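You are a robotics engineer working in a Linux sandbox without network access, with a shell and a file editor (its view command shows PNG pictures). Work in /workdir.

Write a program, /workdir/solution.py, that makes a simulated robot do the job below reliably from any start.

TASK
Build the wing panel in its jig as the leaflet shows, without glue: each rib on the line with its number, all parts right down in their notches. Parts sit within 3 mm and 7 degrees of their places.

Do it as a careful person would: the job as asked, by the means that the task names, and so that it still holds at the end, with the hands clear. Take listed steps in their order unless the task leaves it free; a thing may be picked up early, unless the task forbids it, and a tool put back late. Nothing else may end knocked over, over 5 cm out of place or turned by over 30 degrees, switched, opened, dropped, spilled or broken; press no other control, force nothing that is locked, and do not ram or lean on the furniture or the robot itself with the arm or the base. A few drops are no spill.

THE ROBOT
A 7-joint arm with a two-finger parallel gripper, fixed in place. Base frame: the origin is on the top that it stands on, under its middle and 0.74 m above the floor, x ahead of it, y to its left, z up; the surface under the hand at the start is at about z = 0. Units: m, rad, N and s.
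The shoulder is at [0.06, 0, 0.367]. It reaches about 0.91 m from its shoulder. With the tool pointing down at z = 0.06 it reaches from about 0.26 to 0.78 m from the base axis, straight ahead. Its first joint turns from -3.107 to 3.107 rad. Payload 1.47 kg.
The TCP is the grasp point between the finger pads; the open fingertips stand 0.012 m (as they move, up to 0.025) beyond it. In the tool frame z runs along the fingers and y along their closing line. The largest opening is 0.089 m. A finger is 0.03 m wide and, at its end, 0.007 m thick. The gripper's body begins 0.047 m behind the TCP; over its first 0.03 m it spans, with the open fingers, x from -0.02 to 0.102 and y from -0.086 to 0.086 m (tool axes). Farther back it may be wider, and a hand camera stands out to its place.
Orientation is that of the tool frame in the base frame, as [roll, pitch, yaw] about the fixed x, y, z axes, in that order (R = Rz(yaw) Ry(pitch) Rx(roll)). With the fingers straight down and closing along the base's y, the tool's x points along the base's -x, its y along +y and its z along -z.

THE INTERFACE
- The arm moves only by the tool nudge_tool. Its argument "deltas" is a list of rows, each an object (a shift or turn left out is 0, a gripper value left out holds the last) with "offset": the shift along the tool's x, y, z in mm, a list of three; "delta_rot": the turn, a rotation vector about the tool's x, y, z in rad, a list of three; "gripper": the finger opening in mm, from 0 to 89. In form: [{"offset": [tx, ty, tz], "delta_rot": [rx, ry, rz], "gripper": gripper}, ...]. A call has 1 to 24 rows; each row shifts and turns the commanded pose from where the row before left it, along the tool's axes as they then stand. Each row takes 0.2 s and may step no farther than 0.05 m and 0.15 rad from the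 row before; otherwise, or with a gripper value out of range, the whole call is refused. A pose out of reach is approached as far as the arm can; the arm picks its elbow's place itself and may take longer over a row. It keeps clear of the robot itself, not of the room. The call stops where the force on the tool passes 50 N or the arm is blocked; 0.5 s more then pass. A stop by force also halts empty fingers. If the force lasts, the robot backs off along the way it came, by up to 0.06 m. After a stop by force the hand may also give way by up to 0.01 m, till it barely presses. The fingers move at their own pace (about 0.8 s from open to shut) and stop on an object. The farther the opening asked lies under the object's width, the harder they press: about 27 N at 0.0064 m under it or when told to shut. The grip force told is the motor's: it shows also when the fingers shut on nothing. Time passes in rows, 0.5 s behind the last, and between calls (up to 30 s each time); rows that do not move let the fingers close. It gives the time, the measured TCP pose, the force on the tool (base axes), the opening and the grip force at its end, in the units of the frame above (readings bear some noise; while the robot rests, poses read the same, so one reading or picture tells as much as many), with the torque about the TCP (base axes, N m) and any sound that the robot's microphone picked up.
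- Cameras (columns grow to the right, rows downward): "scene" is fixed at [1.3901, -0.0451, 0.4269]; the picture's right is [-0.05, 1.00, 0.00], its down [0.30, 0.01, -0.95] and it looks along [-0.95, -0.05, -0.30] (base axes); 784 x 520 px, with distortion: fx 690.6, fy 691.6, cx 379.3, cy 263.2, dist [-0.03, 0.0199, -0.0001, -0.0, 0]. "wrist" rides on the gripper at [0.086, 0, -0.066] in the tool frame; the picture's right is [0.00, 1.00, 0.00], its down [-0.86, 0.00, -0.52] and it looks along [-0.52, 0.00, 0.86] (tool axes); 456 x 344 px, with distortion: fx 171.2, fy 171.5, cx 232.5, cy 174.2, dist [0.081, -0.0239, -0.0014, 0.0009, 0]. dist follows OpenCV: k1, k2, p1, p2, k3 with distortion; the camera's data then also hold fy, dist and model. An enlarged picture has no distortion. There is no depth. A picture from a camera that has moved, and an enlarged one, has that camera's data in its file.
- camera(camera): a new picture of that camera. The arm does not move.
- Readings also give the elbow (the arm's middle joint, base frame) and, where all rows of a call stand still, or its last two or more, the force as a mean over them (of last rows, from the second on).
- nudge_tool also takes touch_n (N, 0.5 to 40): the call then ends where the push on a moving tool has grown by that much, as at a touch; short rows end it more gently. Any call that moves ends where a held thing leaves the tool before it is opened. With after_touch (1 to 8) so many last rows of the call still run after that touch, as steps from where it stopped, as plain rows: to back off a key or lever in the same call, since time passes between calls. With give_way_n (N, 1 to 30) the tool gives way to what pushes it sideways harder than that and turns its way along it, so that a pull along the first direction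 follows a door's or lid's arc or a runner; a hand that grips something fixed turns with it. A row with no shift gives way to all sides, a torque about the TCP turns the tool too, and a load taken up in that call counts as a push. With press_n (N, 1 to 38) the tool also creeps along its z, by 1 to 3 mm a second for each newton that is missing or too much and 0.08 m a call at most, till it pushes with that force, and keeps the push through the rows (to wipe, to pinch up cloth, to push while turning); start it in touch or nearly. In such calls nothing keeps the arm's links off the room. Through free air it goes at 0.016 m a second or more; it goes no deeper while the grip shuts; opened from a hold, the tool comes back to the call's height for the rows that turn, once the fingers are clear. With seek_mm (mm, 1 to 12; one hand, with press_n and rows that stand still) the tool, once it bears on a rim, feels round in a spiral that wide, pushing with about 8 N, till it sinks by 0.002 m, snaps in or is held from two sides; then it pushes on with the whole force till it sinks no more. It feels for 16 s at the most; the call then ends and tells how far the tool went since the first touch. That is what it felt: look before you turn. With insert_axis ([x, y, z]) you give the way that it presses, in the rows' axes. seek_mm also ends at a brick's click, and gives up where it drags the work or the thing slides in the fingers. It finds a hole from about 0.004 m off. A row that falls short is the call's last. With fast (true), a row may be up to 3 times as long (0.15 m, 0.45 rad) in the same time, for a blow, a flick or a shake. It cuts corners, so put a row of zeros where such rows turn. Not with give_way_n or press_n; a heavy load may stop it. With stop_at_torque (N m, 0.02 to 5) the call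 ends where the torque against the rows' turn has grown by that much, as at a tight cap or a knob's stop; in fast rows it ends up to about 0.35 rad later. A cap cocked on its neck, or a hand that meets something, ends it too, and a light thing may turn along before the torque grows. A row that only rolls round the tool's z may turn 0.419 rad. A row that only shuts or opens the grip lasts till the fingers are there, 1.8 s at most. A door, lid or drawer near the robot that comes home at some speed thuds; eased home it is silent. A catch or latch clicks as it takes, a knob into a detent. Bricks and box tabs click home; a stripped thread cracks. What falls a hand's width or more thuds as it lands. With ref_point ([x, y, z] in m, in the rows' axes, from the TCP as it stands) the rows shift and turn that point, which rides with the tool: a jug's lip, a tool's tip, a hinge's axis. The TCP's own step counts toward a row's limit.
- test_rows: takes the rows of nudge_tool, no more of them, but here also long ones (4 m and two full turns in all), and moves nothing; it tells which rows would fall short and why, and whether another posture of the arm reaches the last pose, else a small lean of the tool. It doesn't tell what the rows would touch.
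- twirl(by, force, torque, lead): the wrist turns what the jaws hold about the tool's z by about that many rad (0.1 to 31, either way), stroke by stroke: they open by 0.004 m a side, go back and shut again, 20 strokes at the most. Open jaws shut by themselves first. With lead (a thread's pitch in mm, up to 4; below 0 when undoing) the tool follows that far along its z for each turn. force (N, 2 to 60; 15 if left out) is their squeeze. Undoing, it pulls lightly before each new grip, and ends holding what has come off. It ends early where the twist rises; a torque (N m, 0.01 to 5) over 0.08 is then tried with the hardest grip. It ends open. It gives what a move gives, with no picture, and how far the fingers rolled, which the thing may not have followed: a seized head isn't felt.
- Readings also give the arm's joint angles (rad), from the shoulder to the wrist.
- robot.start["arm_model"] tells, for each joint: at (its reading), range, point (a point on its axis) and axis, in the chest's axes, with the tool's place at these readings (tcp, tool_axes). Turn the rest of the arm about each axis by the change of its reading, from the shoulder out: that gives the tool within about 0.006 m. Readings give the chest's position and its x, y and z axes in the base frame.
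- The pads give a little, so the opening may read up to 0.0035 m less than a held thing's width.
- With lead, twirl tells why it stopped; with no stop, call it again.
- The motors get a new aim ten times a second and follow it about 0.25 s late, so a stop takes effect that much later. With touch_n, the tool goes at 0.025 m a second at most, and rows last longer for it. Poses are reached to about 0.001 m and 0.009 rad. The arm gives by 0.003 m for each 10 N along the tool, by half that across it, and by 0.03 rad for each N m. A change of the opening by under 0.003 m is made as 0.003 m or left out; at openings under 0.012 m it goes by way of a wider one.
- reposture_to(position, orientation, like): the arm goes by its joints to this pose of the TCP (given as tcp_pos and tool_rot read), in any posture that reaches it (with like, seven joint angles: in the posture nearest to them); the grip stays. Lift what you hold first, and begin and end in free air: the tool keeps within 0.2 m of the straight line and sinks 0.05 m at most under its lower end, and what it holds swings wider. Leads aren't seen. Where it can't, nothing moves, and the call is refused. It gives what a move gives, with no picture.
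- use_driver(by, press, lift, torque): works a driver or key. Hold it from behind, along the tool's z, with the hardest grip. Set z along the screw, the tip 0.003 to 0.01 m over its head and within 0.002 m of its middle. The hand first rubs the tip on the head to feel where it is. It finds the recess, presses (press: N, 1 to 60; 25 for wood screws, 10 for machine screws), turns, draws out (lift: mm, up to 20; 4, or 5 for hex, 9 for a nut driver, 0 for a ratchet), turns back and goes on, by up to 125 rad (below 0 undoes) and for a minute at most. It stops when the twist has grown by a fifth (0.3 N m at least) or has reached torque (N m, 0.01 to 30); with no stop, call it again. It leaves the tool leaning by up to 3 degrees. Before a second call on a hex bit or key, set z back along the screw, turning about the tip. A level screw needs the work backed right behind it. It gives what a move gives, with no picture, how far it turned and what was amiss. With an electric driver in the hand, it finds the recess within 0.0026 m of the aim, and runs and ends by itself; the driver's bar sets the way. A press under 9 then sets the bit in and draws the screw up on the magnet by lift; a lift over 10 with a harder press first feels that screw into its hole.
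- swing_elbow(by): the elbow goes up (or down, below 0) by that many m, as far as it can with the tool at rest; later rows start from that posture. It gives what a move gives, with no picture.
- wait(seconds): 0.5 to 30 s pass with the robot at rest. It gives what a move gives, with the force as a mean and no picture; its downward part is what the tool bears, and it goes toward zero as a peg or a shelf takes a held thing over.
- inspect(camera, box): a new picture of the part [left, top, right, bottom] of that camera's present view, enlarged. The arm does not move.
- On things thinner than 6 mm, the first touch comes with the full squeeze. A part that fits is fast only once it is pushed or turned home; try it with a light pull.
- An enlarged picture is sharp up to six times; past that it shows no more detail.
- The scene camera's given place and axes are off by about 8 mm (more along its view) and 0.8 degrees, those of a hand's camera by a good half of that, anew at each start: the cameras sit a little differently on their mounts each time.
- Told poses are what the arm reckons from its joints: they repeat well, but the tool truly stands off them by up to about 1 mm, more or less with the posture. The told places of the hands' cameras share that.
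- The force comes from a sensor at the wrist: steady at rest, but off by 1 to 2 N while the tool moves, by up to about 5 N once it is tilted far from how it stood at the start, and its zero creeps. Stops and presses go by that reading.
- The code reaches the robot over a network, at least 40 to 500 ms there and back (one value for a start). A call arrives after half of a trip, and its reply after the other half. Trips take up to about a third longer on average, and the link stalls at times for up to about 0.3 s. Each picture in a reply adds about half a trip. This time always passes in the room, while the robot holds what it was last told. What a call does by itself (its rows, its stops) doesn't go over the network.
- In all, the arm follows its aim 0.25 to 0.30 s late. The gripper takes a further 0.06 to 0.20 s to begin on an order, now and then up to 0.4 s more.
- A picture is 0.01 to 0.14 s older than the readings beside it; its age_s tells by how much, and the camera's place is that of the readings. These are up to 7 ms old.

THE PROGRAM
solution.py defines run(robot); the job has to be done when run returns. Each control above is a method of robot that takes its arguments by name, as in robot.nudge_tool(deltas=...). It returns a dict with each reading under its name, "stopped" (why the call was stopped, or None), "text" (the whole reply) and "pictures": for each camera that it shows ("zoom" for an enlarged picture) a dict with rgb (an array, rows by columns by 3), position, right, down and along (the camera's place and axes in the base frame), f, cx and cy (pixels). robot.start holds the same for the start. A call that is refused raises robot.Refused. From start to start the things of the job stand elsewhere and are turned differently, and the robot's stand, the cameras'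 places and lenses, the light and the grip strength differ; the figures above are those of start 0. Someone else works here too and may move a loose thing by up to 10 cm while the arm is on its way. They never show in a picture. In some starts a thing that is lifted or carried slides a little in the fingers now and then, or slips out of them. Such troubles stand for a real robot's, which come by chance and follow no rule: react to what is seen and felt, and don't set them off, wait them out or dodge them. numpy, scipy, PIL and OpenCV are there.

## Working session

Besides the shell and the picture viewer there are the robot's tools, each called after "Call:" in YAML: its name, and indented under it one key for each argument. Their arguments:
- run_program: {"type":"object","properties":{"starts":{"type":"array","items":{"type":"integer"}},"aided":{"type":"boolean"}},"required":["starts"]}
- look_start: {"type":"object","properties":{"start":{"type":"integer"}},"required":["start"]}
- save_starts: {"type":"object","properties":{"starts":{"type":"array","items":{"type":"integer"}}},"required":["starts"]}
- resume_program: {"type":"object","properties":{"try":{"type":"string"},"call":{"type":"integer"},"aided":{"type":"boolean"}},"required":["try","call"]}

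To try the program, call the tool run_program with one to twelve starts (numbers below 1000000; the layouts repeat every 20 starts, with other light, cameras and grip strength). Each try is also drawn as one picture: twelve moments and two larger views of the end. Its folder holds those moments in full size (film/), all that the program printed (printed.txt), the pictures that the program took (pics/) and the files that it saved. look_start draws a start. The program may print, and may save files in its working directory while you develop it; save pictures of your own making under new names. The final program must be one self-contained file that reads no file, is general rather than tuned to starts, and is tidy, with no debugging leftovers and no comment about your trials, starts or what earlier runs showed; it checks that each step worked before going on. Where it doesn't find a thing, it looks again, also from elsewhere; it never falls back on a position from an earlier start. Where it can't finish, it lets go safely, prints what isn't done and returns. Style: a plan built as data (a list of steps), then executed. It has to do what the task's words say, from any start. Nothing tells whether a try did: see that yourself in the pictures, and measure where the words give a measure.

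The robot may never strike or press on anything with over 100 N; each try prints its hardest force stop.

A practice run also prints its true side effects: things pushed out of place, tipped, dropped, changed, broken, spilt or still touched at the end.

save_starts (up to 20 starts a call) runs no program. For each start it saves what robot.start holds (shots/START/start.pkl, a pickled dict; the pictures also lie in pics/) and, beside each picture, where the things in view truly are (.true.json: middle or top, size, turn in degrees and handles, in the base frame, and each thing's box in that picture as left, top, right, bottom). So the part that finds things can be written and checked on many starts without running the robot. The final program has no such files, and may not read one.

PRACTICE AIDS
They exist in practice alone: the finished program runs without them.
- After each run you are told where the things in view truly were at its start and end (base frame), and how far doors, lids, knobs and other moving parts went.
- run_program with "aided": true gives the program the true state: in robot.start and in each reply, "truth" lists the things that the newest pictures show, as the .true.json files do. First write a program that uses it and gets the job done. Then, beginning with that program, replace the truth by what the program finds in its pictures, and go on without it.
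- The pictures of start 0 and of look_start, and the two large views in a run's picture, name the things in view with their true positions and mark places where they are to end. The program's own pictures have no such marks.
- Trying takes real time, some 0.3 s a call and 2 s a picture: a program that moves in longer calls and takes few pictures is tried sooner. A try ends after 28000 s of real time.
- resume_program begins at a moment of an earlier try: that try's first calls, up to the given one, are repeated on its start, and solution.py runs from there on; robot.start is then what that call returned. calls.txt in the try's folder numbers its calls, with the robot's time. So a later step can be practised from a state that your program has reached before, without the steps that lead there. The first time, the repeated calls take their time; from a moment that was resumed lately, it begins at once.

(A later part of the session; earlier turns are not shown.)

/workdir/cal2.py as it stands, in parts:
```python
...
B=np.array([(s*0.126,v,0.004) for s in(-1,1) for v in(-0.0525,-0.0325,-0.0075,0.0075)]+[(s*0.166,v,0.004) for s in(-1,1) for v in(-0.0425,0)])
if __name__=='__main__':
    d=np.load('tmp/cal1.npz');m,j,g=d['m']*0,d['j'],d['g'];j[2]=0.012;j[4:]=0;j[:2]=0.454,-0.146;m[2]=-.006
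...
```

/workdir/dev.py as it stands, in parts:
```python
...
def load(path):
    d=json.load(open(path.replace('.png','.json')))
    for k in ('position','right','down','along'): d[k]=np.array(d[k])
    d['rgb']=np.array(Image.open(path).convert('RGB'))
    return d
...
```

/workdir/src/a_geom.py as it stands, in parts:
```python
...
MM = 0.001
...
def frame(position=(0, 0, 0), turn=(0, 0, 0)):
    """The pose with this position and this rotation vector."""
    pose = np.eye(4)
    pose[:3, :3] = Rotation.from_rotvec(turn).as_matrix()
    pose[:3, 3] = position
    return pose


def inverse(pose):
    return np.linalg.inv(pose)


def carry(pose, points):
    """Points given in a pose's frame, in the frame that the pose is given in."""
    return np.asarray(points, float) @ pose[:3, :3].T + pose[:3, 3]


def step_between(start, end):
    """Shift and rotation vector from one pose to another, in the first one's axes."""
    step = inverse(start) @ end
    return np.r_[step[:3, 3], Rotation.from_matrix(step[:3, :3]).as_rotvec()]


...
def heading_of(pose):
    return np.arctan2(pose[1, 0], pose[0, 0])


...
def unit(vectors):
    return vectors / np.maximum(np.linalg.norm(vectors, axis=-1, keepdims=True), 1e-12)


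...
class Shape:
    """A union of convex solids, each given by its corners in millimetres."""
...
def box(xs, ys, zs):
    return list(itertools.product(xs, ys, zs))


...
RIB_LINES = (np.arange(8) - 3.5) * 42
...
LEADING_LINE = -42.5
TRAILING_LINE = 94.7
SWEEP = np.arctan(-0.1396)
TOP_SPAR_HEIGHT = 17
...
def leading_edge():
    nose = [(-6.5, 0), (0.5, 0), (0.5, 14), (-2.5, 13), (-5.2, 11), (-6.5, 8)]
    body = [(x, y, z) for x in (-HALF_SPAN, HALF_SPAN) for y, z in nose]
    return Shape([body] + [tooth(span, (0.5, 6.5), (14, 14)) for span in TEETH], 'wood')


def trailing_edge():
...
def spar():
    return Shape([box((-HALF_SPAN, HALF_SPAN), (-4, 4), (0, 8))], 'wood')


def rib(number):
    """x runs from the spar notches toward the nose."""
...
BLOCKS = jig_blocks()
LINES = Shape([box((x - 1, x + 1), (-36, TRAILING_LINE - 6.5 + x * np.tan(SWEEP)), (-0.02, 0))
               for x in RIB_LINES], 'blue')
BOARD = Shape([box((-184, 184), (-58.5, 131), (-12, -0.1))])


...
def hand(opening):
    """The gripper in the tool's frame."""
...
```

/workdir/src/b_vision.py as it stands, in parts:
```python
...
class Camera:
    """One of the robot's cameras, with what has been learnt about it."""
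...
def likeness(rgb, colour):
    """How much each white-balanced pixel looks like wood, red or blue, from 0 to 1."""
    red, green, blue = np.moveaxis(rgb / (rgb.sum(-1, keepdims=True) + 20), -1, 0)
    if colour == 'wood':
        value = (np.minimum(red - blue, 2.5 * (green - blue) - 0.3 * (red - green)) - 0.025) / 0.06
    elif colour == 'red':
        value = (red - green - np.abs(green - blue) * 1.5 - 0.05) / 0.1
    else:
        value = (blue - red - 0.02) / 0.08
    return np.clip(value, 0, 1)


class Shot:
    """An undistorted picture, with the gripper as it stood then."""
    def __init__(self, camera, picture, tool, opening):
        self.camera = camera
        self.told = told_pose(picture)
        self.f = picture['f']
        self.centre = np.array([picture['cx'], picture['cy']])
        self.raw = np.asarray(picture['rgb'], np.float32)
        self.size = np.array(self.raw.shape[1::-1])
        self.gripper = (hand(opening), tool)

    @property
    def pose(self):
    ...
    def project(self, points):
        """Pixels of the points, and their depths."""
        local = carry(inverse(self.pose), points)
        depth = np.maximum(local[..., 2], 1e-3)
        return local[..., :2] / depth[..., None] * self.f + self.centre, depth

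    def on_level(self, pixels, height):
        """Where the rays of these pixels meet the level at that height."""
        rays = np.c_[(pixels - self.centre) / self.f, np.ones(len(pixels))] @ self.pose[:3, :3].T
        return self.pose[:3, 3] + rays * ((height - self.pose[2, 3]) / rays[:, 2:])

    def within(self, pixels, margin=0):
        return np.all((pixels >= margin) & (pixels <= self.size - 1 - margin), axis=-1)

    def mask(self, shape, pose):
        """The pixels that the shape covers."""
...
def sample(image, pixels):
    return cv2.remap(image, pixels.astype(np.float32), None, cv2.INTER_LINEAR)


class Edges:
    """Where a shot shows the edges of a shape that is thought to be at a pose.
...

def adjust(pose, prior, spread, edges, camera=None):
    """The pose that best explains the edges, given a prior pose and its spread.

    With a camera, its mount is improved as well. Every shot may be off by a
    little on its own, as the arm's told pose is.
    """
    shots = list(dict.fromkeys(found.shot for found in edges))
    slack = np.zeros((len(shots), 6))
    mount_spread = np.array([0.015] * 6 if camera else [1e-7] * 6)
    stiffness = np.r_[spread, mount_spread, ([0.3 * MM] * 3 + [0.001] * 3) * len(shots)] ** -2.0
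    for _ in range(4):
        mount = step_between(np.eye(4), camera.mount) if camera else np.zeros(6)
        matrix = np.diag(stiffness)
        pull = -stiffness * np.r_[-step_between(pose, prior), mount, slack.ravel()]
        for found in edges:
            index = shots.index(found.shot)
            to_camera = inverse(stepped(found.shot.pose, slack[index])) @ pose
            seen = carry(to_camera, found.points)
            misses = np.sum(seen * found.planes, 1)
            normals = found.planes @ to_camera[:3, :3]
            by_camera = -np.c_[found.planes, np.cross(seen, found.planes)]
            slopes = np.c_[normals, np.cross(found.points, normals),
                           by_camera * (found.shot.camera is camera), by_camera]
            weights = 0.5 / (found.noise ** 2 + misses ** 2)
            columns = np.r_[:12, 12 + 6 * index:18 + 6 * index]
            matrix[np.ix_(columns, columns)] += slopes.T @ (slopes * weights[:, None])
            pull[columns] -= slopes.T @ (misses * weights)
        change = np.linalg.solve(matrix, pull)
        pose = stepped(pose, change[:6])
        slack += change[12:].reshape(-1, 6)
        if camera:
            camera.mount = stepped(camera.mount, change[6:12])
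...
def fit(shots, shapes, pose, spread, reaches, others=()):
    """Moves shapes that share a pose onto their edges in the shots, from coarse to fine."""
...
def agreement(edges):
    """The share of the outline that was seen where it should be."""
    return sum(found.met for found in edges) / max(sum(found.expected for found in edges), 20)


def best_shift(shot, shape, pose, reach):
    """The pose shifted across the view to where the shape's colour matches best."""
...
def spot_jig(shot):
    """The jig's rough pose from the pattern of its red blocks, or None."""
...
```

Call:
run_program:
  starts: [0,2,3,4]

```text
start 0: the program ran to its end; ended at 46 s after 37 calls; force stops 0; side effects: none; picture: runs/008_start0/film.png
truly, at the start (base frame, m): leading edge middle [0.612, -0.005, 0.019], turned 135.0 degrees; trailing edge middle [0.536, -0.081, 0.018], turned 135.0 degrees; spruce spar middle [0.587, -0.031, 0.016], turned 135.0 degrees; spruce spar middle [0.561, -0.056, 0.016], turned 135.0 degrees; wing rib middle [0.616, -0.374, 0.019], turned 132.0 degrees; wing rib middle [0.296, 0.087, 0.019], turned 157.0 degrees; wing rib middle [0.643, -0.396, 0.019], turned 132.0 degrees; wing rib middle [0.577, -0.318, 0.019], turned 132.0 degrees; wing rib middle [0.237, 0.121, 0.019], turned 157.0 degrees; wing rib middle [0.604, -0.339, 0.019], turned 132.0 degrees; wing rib middle [0.333, 0.087, 0.019], turned 157.0 degrees; wing rib middle [0.272, 0.116, 0.019], turned 157.0 degrees; leaflet middle [0.272, -0.337, 0.133], turned 138.0 degrees
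truly, at the end (base frame, m): leading edge middle [0.612, -0.005, 0.019], turned 135.0 degrees; trailing edge middle [0.536, -0.081, 0.018], turned 135.0 degrees; spruce spar middle [0.587, -0.031, 0.016], turned 135.0 degrees; spruce spar middle [0.561, -0.056, 0.016], turned 135.0 degrees; wing rib middle [0.616, -0.374, 0.019], turned 132.0 degrees; wing rib middle [0.296, 0.087, 0.019], turned 157.0 degrees; wing rib middle [0.643, -0.396, 0.019], turned 132.0 degrees; wing rib middle [0.577, -0.318, 0.019], turned 132.0 degrees; wing rib middle [0.237, 0.121, 0.019], turned 157.0 degrees; wing rib middle [0.604, -0.339, 0.019], turned 132.0 degrees; wing rib middle [0.333, 0.087, 0.019], turned 157.0 degrees; wing rib middle [0.272, 0.116, 0.019], turned 157.0 degrees; rib holder middle [0.618, -0.349, 0.007], turned 132.0 degrees; black test lead middle [0.746, -0.483, 0.003]; stick rest middle [0.574, -0.043, 0.006], turned 135.0 degrees; black banana plug middle [0.667, -0.518, 0.006], turned 135.0 degrees
jig [ 0.44867493 -0.14828063  0.012     ] 2.3640201244330674

start 2: the program ran to its end; ended at 47 s after 37 calls; force stops 0; side effects: none; picture: runs/008_start2/film.png
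truly, at the start (base frame, m): leading edge middle [0.536, -0.01, 0.019], turned 136.0 degrees; trailing edge middle [0.46, -0.087, 0.018], turned 136.0 degrees; spruce spar middle [0.511, -0.036, 0.016], turned 136.0 degrees; spruce spar middle [0.486, -0.061, 0.016], turned 136.0 degrees; wing rib middle [0.628, -0.37, 0.019], turned 137.0 degrees; wing rib middle [0.222, 0.007, 0.019], turned 128.0 degrees; wing rib middle [0.657, -0.389, 0.019], turned 137.0 degrees; wing rib middle [0.584, -0.318, 0.019], turned 137.0 degrees; wing rib middle [0.187, 0.066, 0.019], turned 128.0 degrees; wing rib middle [0.613, -0.337, 0.019], turned 137.0 degrees; wing rib middle [0.255, -0.01, 0.019], turned 128.0 degrees; wing rib middle [0.215, 0.045, 0.019], turned 128.0 degrees; leaflet middle [0.19, -0.407, 0.133], turned 137.0 degrees; masking tape middle [-0.078, -0.233, 0.013], turned -45.0 degrees
truly, at the end (base frame, m): leading edge middle [0.536, -0.01, 0.019], turned 136.0 degrees; trailing edge middle [0.46, -0.087, 0.018], turned 136.0 degrees; spruce spar middle [0.511, -0.036, 0.016], turned 136.0 degrees; spruce spar middle [0.486, -0.061, 0.016], turned 136.0 degrees; wing rib middle [0.628, -0.37, 0.019], turned 137.0 degrees; wing rib middle [0.222, 0.007, 0.019], turned 128.0 degrees; wing rib middle [0.657, -0.389, 0.019], turned 137.0 degrees; wing rib middle [0.584, -0.318, 0.019], turned 137.0 degrees; wing rib middle [0.187, 0.066, 0.019], turned 128.0 degrees; wing rib middle [0.613, -0.337, 0.019], turned 137.0 degrees; wing rib middle [0.255, -0.01, 0.019], turned 128.0 degrees; wing rib middle [0.215, 0.045, 0.019], turned 128.0 degrees; rib holder middle [0.627, -0.346, 0.007], turned 137.0 degrees; black test lead middle [0.711, -0.518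, 0.003]; black banana plug middle [0.632, -0.553, 0.006], turned 135.0 degrees; black banana plug middle [0.676, -0.597, 0.006], turned 135.0 degrees
jig [ 0.4099105  -0.17474502  0.012     ] 2.3668326891086084

start 3: the program ran to its end; ended at 43 s after 37 calls; force stops 0; side effects: none; picture: runs/008_start3/film.png
truly, at the start (base frame, m): leading edge middle [0.419, -0.196, 0.019], turned -21.0 degrees; trailing edge middle [0.577, -0.135, 0.018], turned 138.0 degrees; spruce spar middle [0.625, -0.081, 0.016], turned 138.0 degrees; spruce spar middle [0.601, -0.108, 0.016], turned 138.0 degrees; wing rib middle [0.664, -0.4, 0.019], turned 140.0 degrees; wing rib middle [0.348, 0.056, 0.019], turned 139.0 degrees; wing rib middle [0.694, -0.418, 0.019], turned 140.0 degrees; wing rib middle [0.618, -0.35, 0.019], turned 140.0 degrees; wing rib middle [0.303, 0.107, 0.019], turned 139.0 degrees; wing rib middle [0.648, -0.367, 0.019], turned 140.0 degrees; wing rib middle [0.383, 0.045, 0.019], turned 139.0 degrees; wing rib middle [0.334, 0.091, 0.019], turned 139.0 degrees; rib holder middle [0.345, 0.078, 0.007], turned 139.0 degrees; stick rest middle [0.613, -0.095, 0.006], turned 138.0 degrees
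truly, at the end (base frame, m): leading edge middle [0.419, -0.196, 0.019], turned -21.0 degrees; trailing edge middle [0.577, -0.135, 0.018], turned 138.0 degrees; spruce spar middle [0.625, -0.081, 0.016], turned 138.0 degrees; spruce spar middle [0.601, -0.108, 0.016], turned 138.0 degrees; wing rib middle [0.664, -0.4, 0.019], turned 140.0 degrees; wing rib middle [0.348, 0.056, 0.019], turned 139.0 degrees; wing rib middle [0.694, -0.418, 0.019], turned 140.0 degrees; wing rib middle [0.618, -0.35, 0.019], turned 140.0 degrees; wing rib middle [0.303, 0.107, 0.019], turned 139.0 degrees; wing rib middle [0.648, -0.367, 0.019], turned 140.0 degrees; wing rib middle [0.383, 0.045, 0.019], turned 139.0 degrees; wing rib middle [0.334, 0.091, 0.019], turned 139.0 degrees; rib holder middle [0.663, -0.375, 0.007], turned 140.0 degrees; stick rest middle [0.613, -0.095, 0.006], turned 138.0 degrees; black test lead middle [0.781, -0.518, 0.003]; black banana plug middle [0.702, -0.553, 0.006], turned 135.0 degrees
jig [ 0.47677755 -0.17102416  0.012     ] 2.351095805398313

start 4: the program ran to its end; ended at 48 s after 39 calls; force stops 0; side effects: none; picture: runs/008_start4/film.png
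truly, at the start (base frame, m): leading edge middle [0.638, -0.041, 0.016], turned -54.0 degrees; trailing edge middle [0.527, -0.086, 0.018], turned 132.0 degrees; spruce spar middle [0.58, -0.037, 0.016], turned 132.0 degrees; spruce spar middle [0.553, -0.062, 0.016], turned 132.0 degrees; wing rib middle [0.648, -0.413, 0.019], turned 134.0 degrees; wing rib middle [0.317, 0.065, 0.019], turned 145.0 degrees; wing rib middle [0.675, -0.434, 0.019], turned 134.0 degrees; wing rib middle [0.606, -0.359, 0.019], turned 134.0 degrees; wing rib middle [0.267, 0.112, 0.019], turned 145.0 degrees; wing rib middle [0.634, -0.379, 0.019], turned 134.0 degrees; wing rib middle [0.353, 0.058, 0.019], turned 145.0 degrees; wing rib middle [0.299, 0.099, 0.019], turned 145.0 degrees; rib holder middle [0.312, 0.088, 0.007], turned 145.0 degrees; stick rest middle [0.567, -0.05, 0.006], turned 132.0 degrees
truly, at the end (base frame, m): leading edge middle [0.638, -0.041, 0.016], turned -54.0 degrees; trailing edge middle [0.527, -0.086, 0.018], turned 132.0 degrees; spruce spar middle [0.58, -0.037, 0.016], turned 132.0 degrees; spruce spar middle [0.553, -0.062, 0.016], turned 132.0 degrees; wing rib middle [0.648, -0.413, 0.019], turned 134.0 degrees; wing rib middle [0.317, 0.065, 0.019], turned 145.0 degrees; wing rib middle [0.675, -0.434, 0.019], turned 134.0 degrees; wing rib middle [0.606, -0.359, 0.019], turned 134.0 degrees; wing rib middle [0.267, 0.112, 0.019], turned 145.0 degrees; wing rib middle [0.634, -0.379, 0.019], turned 134.0 degrees; wing rib middle [0.353, 0.058, 0.019], turned 145.0 degrees; wing rib middle [0.299, 0.099, 0.019], turned 145.0 degrees; rib holder middle [0.649, -0.389, 0.007], turned 134.0 degrees; black test lead middle [0.781, -0.518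, 0.003]; stick rest middle [0.567, -0.05, 0.006], turned 132.0 degrees; black banana plug middle [0.702, -0.553, 0.006], turned 135.0 degrees
jig [ 0.47922069 -0.17915364  0.012     ] 2.3514983121517865
```

```bash
cd /workdir; ls runs/008_start3; cat > off.py <<'E'
import pickle,json,glob,time,importlib,sys,os
os.system('cat src/a_geom.py src/b_vision.py src/c_arm.py '+' '.join(sorted(glob.glob('src/[d-z]_*.py')))+' > sol_dev.py')
from sol_dev import *
from PIL import Image
def load_log(d):
    L,pics=pickle.load(open(d+'/log.pkl','rb'))
    cams={n:Camera(n,pics[n]) for n in ('wrist','scene')}
    S={}
    for tag,n,p,tool,o in L: S.setdefault(tag,[]).append(Shot(cams[n],p,tool,o))
    return cams,S
def truth(n):
    return json.load(open(f'shots/{n%20}/pics/000_scene.true.json'))
def draw(shot,items=(),edges=(),k=2):
    im=cv2.resize(np.clip(shot.raw,0,255).astype(np.uint8),None,fx=k,fy=k,interpolation=cv2.INTER_CUBIC)
    for shape,pose in items:
        for q in shot.project(carry(pose,shape.points))[0]:
            if shot.within(q): cv2.circle(im,tuple(int(v) for v in (q+.5)*k),0,(0,255,255),-1)
    for e,pose in edges:
        if e.shot is not shot: continue
        X=carry(inverse(shot.pose)@pose,e.points);m=np.sum(X*e.planes,1);Y=X-m[:,None]*e.planes
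        for q,mm in zip(Y[:,:2]/Y[:,2:]*shot.f+shot.centre,m):
            cv2.circle(im,tuple(int(v) for v in (q+.5)*k),1,(0,255,0) if abs(mm)<.0005 else (255,0,255),-1)
    return im
def sheet(ims,out,cols=3):
    h=max(i.shape[0] for i in ims);w=max(i.shape[1] for i in ims)
    M=np.zeros((h*((len(ims)+cols-1)//cols),w*cols,3),np.uint8)
    for k,i in enumerate(ims): M[k//cols*h:k//cols*h+i.shape[0],k%cols*w:k%cols*w+i.shape[1]]=i if i.ndim==3 else i[...,None]
    Image.fromarray(M).save(out)
E
python3 - <<'E'
from off import *
cams,S=load_log('runs/008_start3')
sheet([draw(s,k=1) for s in S['find']+S['cal']+S['wide']+S['tile']],'tmp/a.png',4)
E
```

```text
calls.txt
film
film.png
log.pkl
pics
printed.txt
solution.py
```

View /workdir/tmp/a.png

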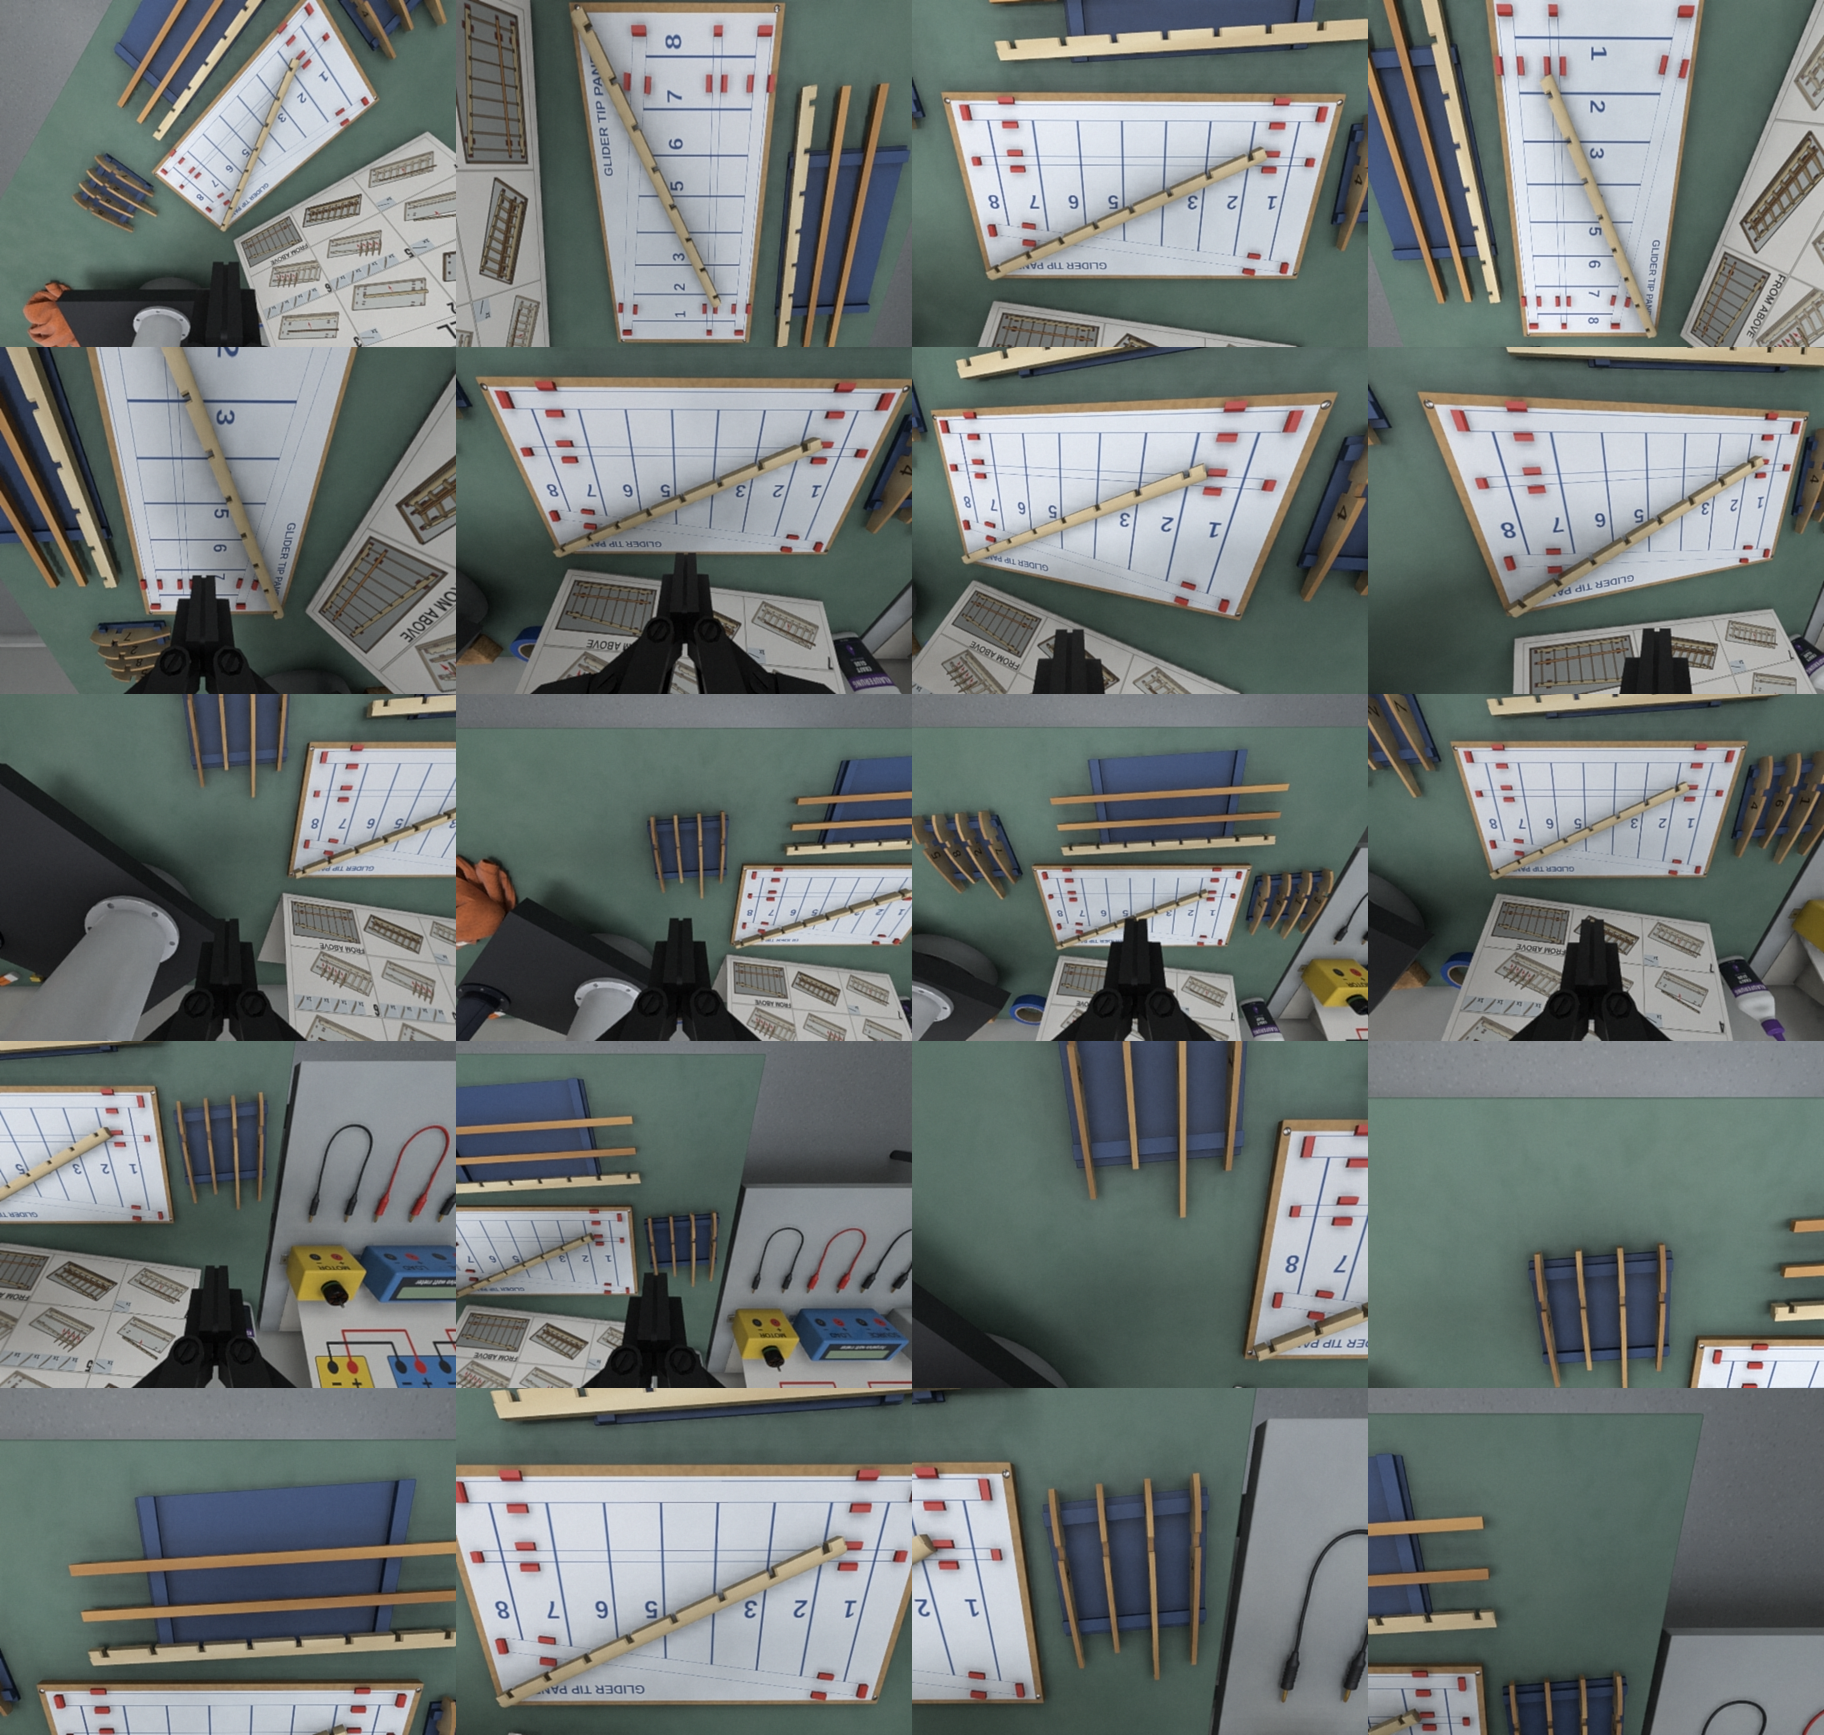

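```bash
cd /workdir; cat > src/d_cal.py <<'E'


# ---------------------------------------------------------------- calibration

JIG_MARKS = (BLOCKS, LINES)


def balance_white(shot, jig):
    """Sets the camera's gains so that the plan's paper is grey."""
    grid = box(np.linspace(-150, 150, 30), np.linspace(-30, 90, 12), (0,))
    pixels = shot.project(carry(jig, np.array(grid) * MM))[0]
    paper = np.median(sample(shot.raw, pixels[None, shot.within(pixels)])[0], axis=0)
    shot.camera.gains = paper.mean() / paper


def calibrate(shots, jig, jig_spread):
    """Finds the mount of the shots' camera, and the jig's pose, from the marks on the jig."""
    camera, prior, edges = shots[0].camera, jig, []
    for shot in shots:
        seen = best_shift(shot, BLOCKS, jig, 0.035)
        seen = fit([shot], [BLOCKS], seen, [0.01] * 3 + [0.015] * 3, (7, 5, 3))[0]
        edges += fit([shot], JIG_MARKS, seen, [0.005] * 3 + [0.01] * 3, (3, 2, 1))[1]
        jig = adjust(jig, prior, jig_spread, edges, camera, rounds=10)
    for reach in (2, 1, 1):
        edges = [Edges(shot, shape, jig, reach * MM) for shot in shots for shape in JIG_MARKS]
        jig = adjust(jig, prior, jig_spread, edges, camera)
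    return jig, edges
E
python3 - <<'E'
import re
s=open('src/b_vision.py').read()
s=s.replace("def adjust(pose, prior, spread, edges, camera=None):","def adjust(pose, prior, spread, edges, camera=None, rounds=4):")
s=s.replace("    for _ in range(4):\n        mount = step","    for remaining in range(rounds, 0, -1):\n        mount = step")
s=s.replace("weights = 0.5 / (found.noise ** 2 + misses ** 2)","weights = 0.5 / (found.noise ** 2 + (misses / max(remaining - 3, 1) ** 2) ** 2)")
open('src/b_vision.py','w').write(s)
E
cat > t1.py <<'E'
from off import *
for d in sys.argv[1:]:
    cams,S=load_log(d);t=time.time()
    jig=spot_jig(S['find'][0]);balance_white(S['find'][0],jig)
    jig,E=calibrate(S['cal'],jig,[.03,.03,.01,.001,.001,.05])
    print(d,'t %.1f'%(time.time()-t),cams['wrist'].gains.round(2),np.round(step_between(np.eye(4),cams['wrist'].mount)*1e3,2),np.round(step_between(np.eye(4),jig)*1e3,1))
    print('  agree',[round(agreement([e]),2) for e in E])
    for s in S['cal']+S['wide'][3:4]:
        p,e=fit([s],JIG_MARKS,jig,[.003,.003,1e-5,1e-5,1e-5,.02],(2,1,1));print('  ',np.round(step_between(jig,p)[[0,1,5]]*1e3,2),end='')
    print()
    sc=S['scene'][0];balance_white(sc,jig)
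    j2,E2=calibrate([sc],jig,[1e-6]*6)
    print('  scene',np.round(step_between(np.eye(4),cams['scene'].mount)*1e3,2),[round(agreement([e]),2) for e in E2])
sheet([draw(s,edges=[(e,jig) for e in E],k=2) for s in S['cal'][1::3]],'tmp/a.png',2)
sheet([draw(sc,edges=[(e,jig) for e in E2],k=2)],'tmp/b.png',1)
E
python3 t1.py runs/008_start{0,2,4,3}
```

```text
runs/008_start0 t 0.9 [0.99 1.   1.02] [-5.1   5.38 -9.61 -1.13 -5.42  4.84] [ 4.4580e+02 -1.4160e+02  1.2500e+01  1.1000e+00 -9.0000e-01  2.3573e+03]
  agree [np.float64(0.95), np.float64(0.48), np.float64(0.98), np.float64(0.82), np.float64(0.92), np.float64(0.52), np.float64(0.97), np.float64(0.56), np.float64(0.96), np.float64(0.45), np.float64(0.97), np.float64(0.41), np.float64(0.97), np.float64(0.42)]
   [ 0.23  0.   -0.04]   [-0.13  0.4   0.46]   [ 0.15  0.11 -0.3 ]   [-0.04 -0.22 -0.01]   [ 0.08 -0.18 -0.22]   [-0.11 -0.    0.08]   [-0.19 -0.04  0.22]   [0.03 0.05 0.16]
  scene [-3.95 -2.72  2.65  8.83  8.81 -4.97] [np.float64(0.98), np.float64(0.68)]
runs/008_start2 t 0.9 [0.98 0.98 1.04] [-0.13 -1.49  4.08  0.37  1.11  9.38] [ 4.0970e+02 -1.7660e+02  1.1700e+01 -1.0000e-01 -1.1000e+00  2.3575e+03]
  agree [np.float64(0.95), np.float64(0.97), np.float64(1.0), np.float64(1.0), np.float64(0.97), np.float64(0.95), np.float64(1.0), np.float64(0.92), np.float64(0.99), np.float64(1.0), np.float64(0.99), np.float64(0.98), np.float64(0.99), np.float64(0.98)]
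   [ 0.05 -0.09 -0.2 ]   [-0.05  0.18  0.06]   [-0.31 -0.1  -0.56]   [-0.02 -0.15  0.55]   [0.07 0.01 0.01]   [0.05 0.03 0.43]   [0.05 0.01 0.09]   [ 0.02 -0.08  0.21]
  scene [  6.3   -8.03   1.96 -11.95  11.38  -6.51] [np.float64(1.0), np.float64(1.0)]
runs/008_start4 t 0.9 [1.02 0.99 0.99] [-4.58 -3.75  0.6  -3.45  4.65 -2.01] [ 4.8100e+02 -1.7600e+02  1.1800e+01  1.1000e+00 -1.1000e+00  2.3564e+03]
  agree [np.float64(0.95), np.float64(0.71), np.float64(0.99), np.float64(1.0), np.float64(0.93), np.float64(0.72), np.float64(0.96), np.float64(0.68), np.float64(0.96), np.float64(0.97), np.float64(0.97), np.float64(0.65), np.float64(0.97), np.float64(0.61)]
   [-0.03 -0.06 -0.21]   [0.1  0.16 0.09]   [ 0.06 -0.01 -0.43]   [-0.05  0.06  0.27]   [ 0.05 -0.19  0.35]   [-0.05  0.17  0.05]   [-0.05 -0.08  0.2 ]   [-0.07 -0.   -0.11]
  scene [-1.43 -0.85  8.58 11.05  8.01 -2.46] [np.float64(0.99), np.float64(0.71)]
runs/008_start3 t 0.9 [1.04 1.   0.96] [ 2.22 -2.48  4.52 10.71  5.77 -1.45] [ 4.8200e+02 -1.7580e+02  1.2300e+01  5.0000e-01 -1.3000e+00  2.3563e+03]
  agree [np.float64(0.92), np.float64(0.52), np.float64(0.98), np.float64(0.89), np.float64(0.92), np.float64(0.52), np.float64(0.97), np.float64(0.52), np.float64(0.94), np.float64(0.83), np.float64(0.97), np.float64(0.53), np.float64(0.94), np.float64(0.46)]
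   [ 0.09 -0.05 -0.32]   [0.06 0.19 0.29]   [ 0.06  0.07 -0.28]   [-0.04 -0.18  0.95]   [-0.02 -0.16 -0.06]   [-0.03  0.04  0.26]   [-0.04  0.11  0.1 ]   [ 0.14 -0.23  0.11]
  scene [ -6.99  -9.41 -25.34 -21.04  13.22  -0.78] [np.float64(0.94), np.float64(0.85)]
```

View /workdir/tmp/a.png

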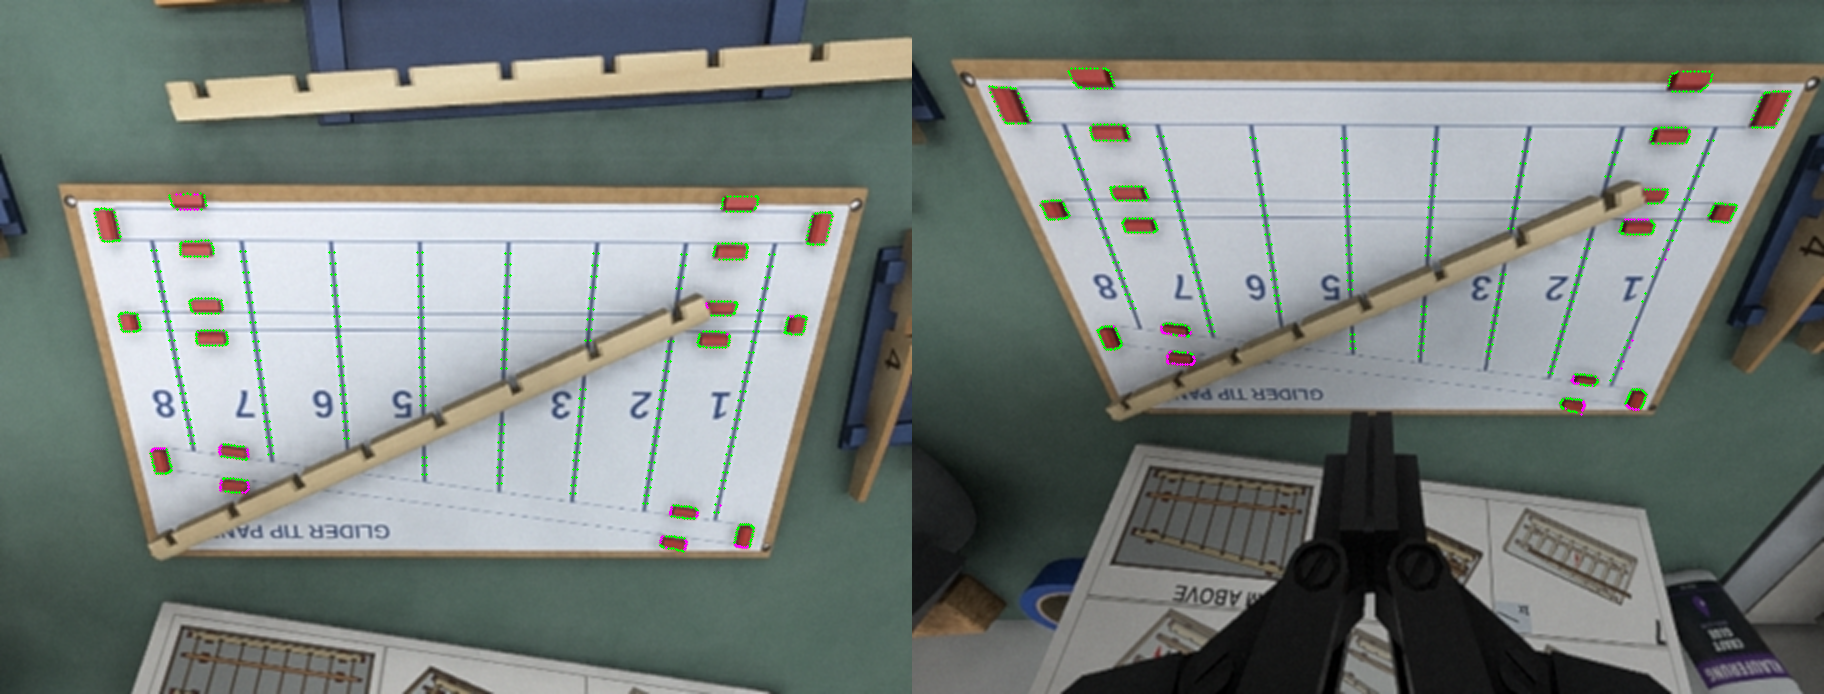

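```bash
cd /workdir; python3 - <<'E'
s=open('src/b_vision.py').read()
s=s.replace("value = (blue - red - 0.02) / 0.08","value = (blue - red - 0.012) / 0.05")
s=s.replace("""        self.gripper = (hand(opening), tool)
""","""        self.gripper = (hand(opening), tool)
        self.wood = likeness(self.rgb, 'wood')
""")
open('src/b_vision.py','w').write(s)
s=open('src/a_geom.py').read()
s=s.replace("""BOARD = Shape([box((-184, 184), (-58.5, 131), (-12, -0.1))])
""","""RIM = Shape([box(xs, ys, (-12, -0.1)) for xs, ys in (
    ((-184, 184), (-58.5, -52)), ((-184, 184), (124, 131)),
    ((-184, -177), (-58.5, 131)), ((177, 184), (-58.5, 131)))], 'wood')
""")
s+='''

class Part:
    """A part of the kit: its shape, its seat in the jig, and where it was last seen."""

    def __init__(self, name, shape, seat):
        self.name, self.shape, self.seat = name, shape, seat
        self.low, self.high = shape.corners.min(0), shape.corners.max(0)
        self.length = self.high[0] - self.low[0]
        self.middle = (self.low + self.high) / 2
        self.is_rib = self.length < 0.2
        self.pose = None
        self.done = False


def kit():
    """The parts, in the order in which the leaflet builds them."""
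    spruce = spar()
    return [Part('leading edge', leading_edge(), frame((0, LEADING_LINE * MM, 0))),
            Part('lower spar', spruce, frame()),
            Part('trailing edge', trailing_edge(), frame((0, TRAILING_LINE * MM, 0), (0, 0, SWEEP))),
            *(Part(f'rib {i + 1}', rib(i + 1), frame((x * MM, 0, 0), (0, 0, -np.pi / 2)))
              for i, x in enumerate(RIB_LINES)),
            Part('top spar', spruce, frame((0, 0, TOP_SPAR_HEIGHT * MM)))]
'''
open('src/a_geom.py','w').write(s)
E
cat > src/e_find.py <<'E'


# ---------------------------------------------------------------- finding parts

LOOSE = np.array([0.01, 0.01, 0.01, 0.05, 0.05, 0.1])     # spread of a pose that is barely known


def unexplained(shot, known):
    """The shot's likeness to wood, less a half; zero where known things are in the picture."""
    covered = np.any([shot.mask(*thing) for thing in (shot.gripper, *known)], axis=0)
    return np.where(covered, 0, shot.wood - 0.5)


def strips(shot, known, height=0.016):
    """Straight strips of wood that the known things do not explain: (middle, heading, length)."""
    wood = ndimage.binary_opening(unexplained(shot, known) > 0, np.ones((2, 2)))
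    offsets = np.arange(-350, 351) * MM
    level = np.dstack([*np.meshgrid(shot.pose[0, 3] + offsets, shot.pose[1, 3] + offsets),
                       np.full((len(offsets),) * 2, height)])
    wood = sample(wood.astype(np.float32), shot.project(level)[0]) > 0.5
    patches, count = ndimage.label(cv2.dilate(wood.astype(np.uint8), np.ones((11, 11))))
    headings = np.radians(np.arange(180))
    sideways = np.array([-np.sin(headings), np.cos(headings)])
    found = []
    for patch in range(1, count + 1):
        points = level[wood & (patches == patch)][:, :2]
        for _ in range(12):
            if not 200 < len(points) < 40000:
                break
            bins = ((points[::3] - points.mean(0)) @ sideways / MM + 1000).astype(int)
            votes = ndimage.gaussian_filter1d(
                np.array([np.bincount(column, minlength=2000) for column in bins.T], float), 3)
            turn, offset = np.unravel_index(votes.argmax(), votes.shape)
            aside = (points - points.mean(0)) @ sideways[:, turn] - (offset - 999.5) * MM
            band, points = points[np.abs(aside) < 10 * MM], points[np.abs(aside) > 13 * MM]
            axis = np.array([np.cos(headings[turn]), np.sin(headings[turn])])
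            band = band[np.argsort(band @ axis)]
            run = max(np.split(band, np.flatnonzero(np.diff(band @ axis) > 22 * MM) + 1), key=len)
            ends = run[[0, -1]] @ axis
            if ends[1] - ends[0] > 0.09:
                middle = run.mean(0) + axis * (ends.mean() - run.mean(0) @ axis)
                found.append((np.r_[middle, height], headings[turn], ends[1] - ends[0]))
    return found


def guesses(shot, strip, parts):
    """The ways in which these parts could lie so as to look like that strip in the shot."""
    middle, heading, length = strip
    pixel = shot.project(middle[None])[0]
    for part in parts:
        if abs(part.length - length) > 0.1 * part.length:
            continue
        for turn, roll in itertools.product((0, np.pi), np.arange(4) * np.pi / 2):
            turned = frame(turn=(0, 0, heading + turn)) @ frame(turn=(roll, 0, 0)) @ frame(-part.middle)
            half_height = carry(turned, part.shape.corners)[:, 2].max()
            yield part, [frame(shot.on_level(pixel, floor + half_height)[0]) @ turned
                         for floor in np.arange(0, 0.031, 0.006)]


def support(shots, evidence, shape, pose):
    """Wood that the shape would cover at that pose, less what else it would cover."""
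    return sum(wood[shot.mask(shape, pose)].sum() for shot, wood in zip(shots, evidence))


def best_match(shots, options, known, tries=8):
    """Fits the likeliest options (part, poses) to the shots; gives the best as (part, pose, agreement)."""
    evidence = [unexplained(shot, known) for shot in shots]

    def merit(option):
        return support(shots, evidence, option[0].shape, option[1])

    likely = [max(((part, pose) for pose in poses), key=merit) for part, poses in options]
    fitted = []
    for part, pose in sorted(likely, key=merit)[-tries:]:
        pose, edges = fit(shots, [part.shape], pose, LOOSE, (6, 4, 2.5, 1.5, 1), known)
        fitted.append((part, pose, agreement(edges)))
    return max(fitted, key=merit, default=(None, None, 0))


def one_of_each(parts):
    return list({id(part.shape): part for part in reversed(parts)}.values())


def assign(shots, parts, fixed):
    """Gives poses to those parts that have none, from the strips of wood in the shots."""
    def known():
        return fixed + [(part.shape, part.pose) for part in parts if part.pose is not None]

    def steepness(shot, point):
        return -unit(point - shot.pose[:3, 3])[2]

    sighted = [(shot, strip) for shot in shots for strip in strips(shot, known())]
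    for shot, strip in sorted(sighted, key=lambda pair: -steepness(pair[0], pair[1][0])):
        middle = strip[0]
        missing = one_of_each([part for part in parts if part.pose is None])
        views = [view for view in shots
                 if view.within(view.project(middle)[0]) and steepness(view, middle) > 0.6]
        taken = any(np.linalg.norm(carry(part.pose, part.middle) - middle) < 0.02
                    for part in parts if part.pose is not None)
        if missing and len(views) > 1 and not taken:
            part, pose, agreed = best_match(views, guesses(shot, strip, missing), known())
            if DEBUG: print(np.round(middle, 3), round(strip[2], 4), len(views), part and part.name, round(agreed, 2))
            if agreed > 0.6:
                part.pose = pose
DEBUG=True
E
cat > t2.py <<'E'
from off import *
def report(parts,n):
    T=truth(n)
    for p in parts:
        if p.pose is None: print('  MISSING',p.name);continue
        c=carry(p.pose,p.middle);t=min(T,key=lambda t:np.linalg.norm(c-t['centre']))
        L=max(t['size'][:2]);y=np.degrees(heading_of(p.pose))+90*p.is_rib
        print('  %-14s %s dL %.0f d'%(p.name,t['name'],(p.length-L)*1e3),np.round((c-t['centre'])*1e3,1),'yaw %.1f'%((y-t['yaw']+180)%360-180),'up',np.round(p.pose[2,:2],3))
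if __name__=='__main__':
  for d in sys.argv[1:]:
    cams,S=load_log(d);t=time.time()
    jig=spot_jig(S['find'][0]);balance_white(S['find'][0],jig)
    jig,E=calibrate(S['cal'],jig,[.03,.03,.002,.001,.001,.05])
    for s in S['wide']: s.wood=likeness(s.rgb,'wood')
    parts=kit();t=time.time()
    assign(S['wide'],parts,[(RIM,jig)])
    print(d,time.time()-t);report(parts,int(d.split('start')[1]))
  sheet([(s.wood*255).astype(np.uint8) for s in S['wide']]+[draw(s,[(p.shape,p.pose) for p in parts if p.pose is not None]+[(RIM,jig)],k=1) for s in S['wide']],'tmp/a.png',3)
E
python3 t2.py runs/008_start{0,4}
```

```text
[0.293 0.076 0.016] 0.1282 4 rib 4 0.72
[ 0.613 -0.006  0.016] 0.3345 2 leading edge 0.83
[ 0.587 -0.031  0.016] 0.3295 3 lower spar 0.99
[0.27  0.112 0.016] 0.1073 3 rib 8 0.85
[ 0.561 -0.056  0.016] 0.3302 3 top spar 0.96
[0.237 0.123 0.016] 0.1335 3 rib 5 0.81
[ 0.604 -0.339  0.016] 0.1276 4 rib 7 0.91
[ 0.616 -0.375  0.016] 0.1573 4 rib 1 0.96
[ 0.643 -0.397  0.016] 0.1453 4 rib 3 0.88
[ 0.576 -0.318  0.016] 0.1403 4 rib 2 0.8
[ 0.535 -0.083  0.016] 0.336 3 trailing edge 0.81
[ 0.584 -0.14   0.016] 0.181 4 None 0
[0.334 0.086 0.016] 0.1232 4 rib 6 0.81
runs/008_start0 9.466246366500854Traceback (most recent call last):
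  File "/workdir/t2.py", line 17, in <module>
    print(d,time.time()-t);report(parts,int(d.split('start')[1]))
                           ~~~~~~^^^^^^^^^^^^^^^^^^^^^^^^^^^^^^^^
  File "/workdir/t2.py", line 6, in report
    c=carry(p.pose,p.middle);t=min(T,key=lambda t:np.linalg.norm(c-t['centre']))
                               ~~~^^^^^^^^^^^^^^^^^^^^^^^^^^^^^^^^^^^^^^^^^^^^^^
  File "/workdir/t2.py", line 6, in <lambda>
    c=carry(p.pose,p.middle);t=min(T,key=lambda t:np.linalg.norm(c-t['centre']))
                                                                   ~^^^^^^^^^^
TypeError: string indices must be integers, not 'str'
```

```bash
cd /workdir; sed -i "s|    return json.load(open(f'shots/{n%20}/pics/000_scene.true.json'))|    d=json.load(open(f'shots/{n%20}/pics/000_scene.true.json'));return d if isinstance(d,list) else d['things']|" off.py; python3 t2.py runs/008_start0 | tail -13
```

```text
runs/008_start0 9.419716596603394
  leading edge   leading edge dL 0 d [ 0.4 -0.8 -1.3] yaw 179.7 up [-0.001 -0.044]
  lower spar     spruce spar dL 0 d [-0.2  0.   0.5] yaw -0.3 up [0.001 0.003]
  trailing edge  trailing edge dL -0 d [-1.  -1.3  0.7] yaw -0.3 up [0.    0.223]
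  rib 1          wing rib dL -0 d [ 0.4 -0.6 -0. ] yaw -0.2 up [-0.001 -0.004]
  rib 2          wing rib dL 12 d [-3.9 -3.5 -0.5] yaw -0.3 up [ 0.012 -0.003]
  rib 3          wing rib dL 0 d [ 0.9 -0.5 -0.5] yaw -0.3 up [ 0.001 -0.063]
  rib 4          wing rib dL -12 d [-1.8 -5.9 -1.8] yaw 179.9 up [-0.045  0.034]
  rib 5          wing rib dL 0 d [0.3 0.2 0.3] yaw -0.4 up [0.006 0.04 ]
  rib 6          wing rib dL 5 d [ 1.8  1.9 -0.1] yaw -0.2 up [-0.016 -0.012]
  rib 7          wing rib dL -5 d [2.6 2.  0.5] yaw -0.3 up [-0.011  0.021]
  rib 8          wing rib dL -0 d [-0.4  0.1  0.4] yaw 0.3 up [-0.004  0.095]
  top spar       spruce spar dL 0 d [ 0.  -0.7  0.8] yaw -0.4 up [0.004 0.097]
```

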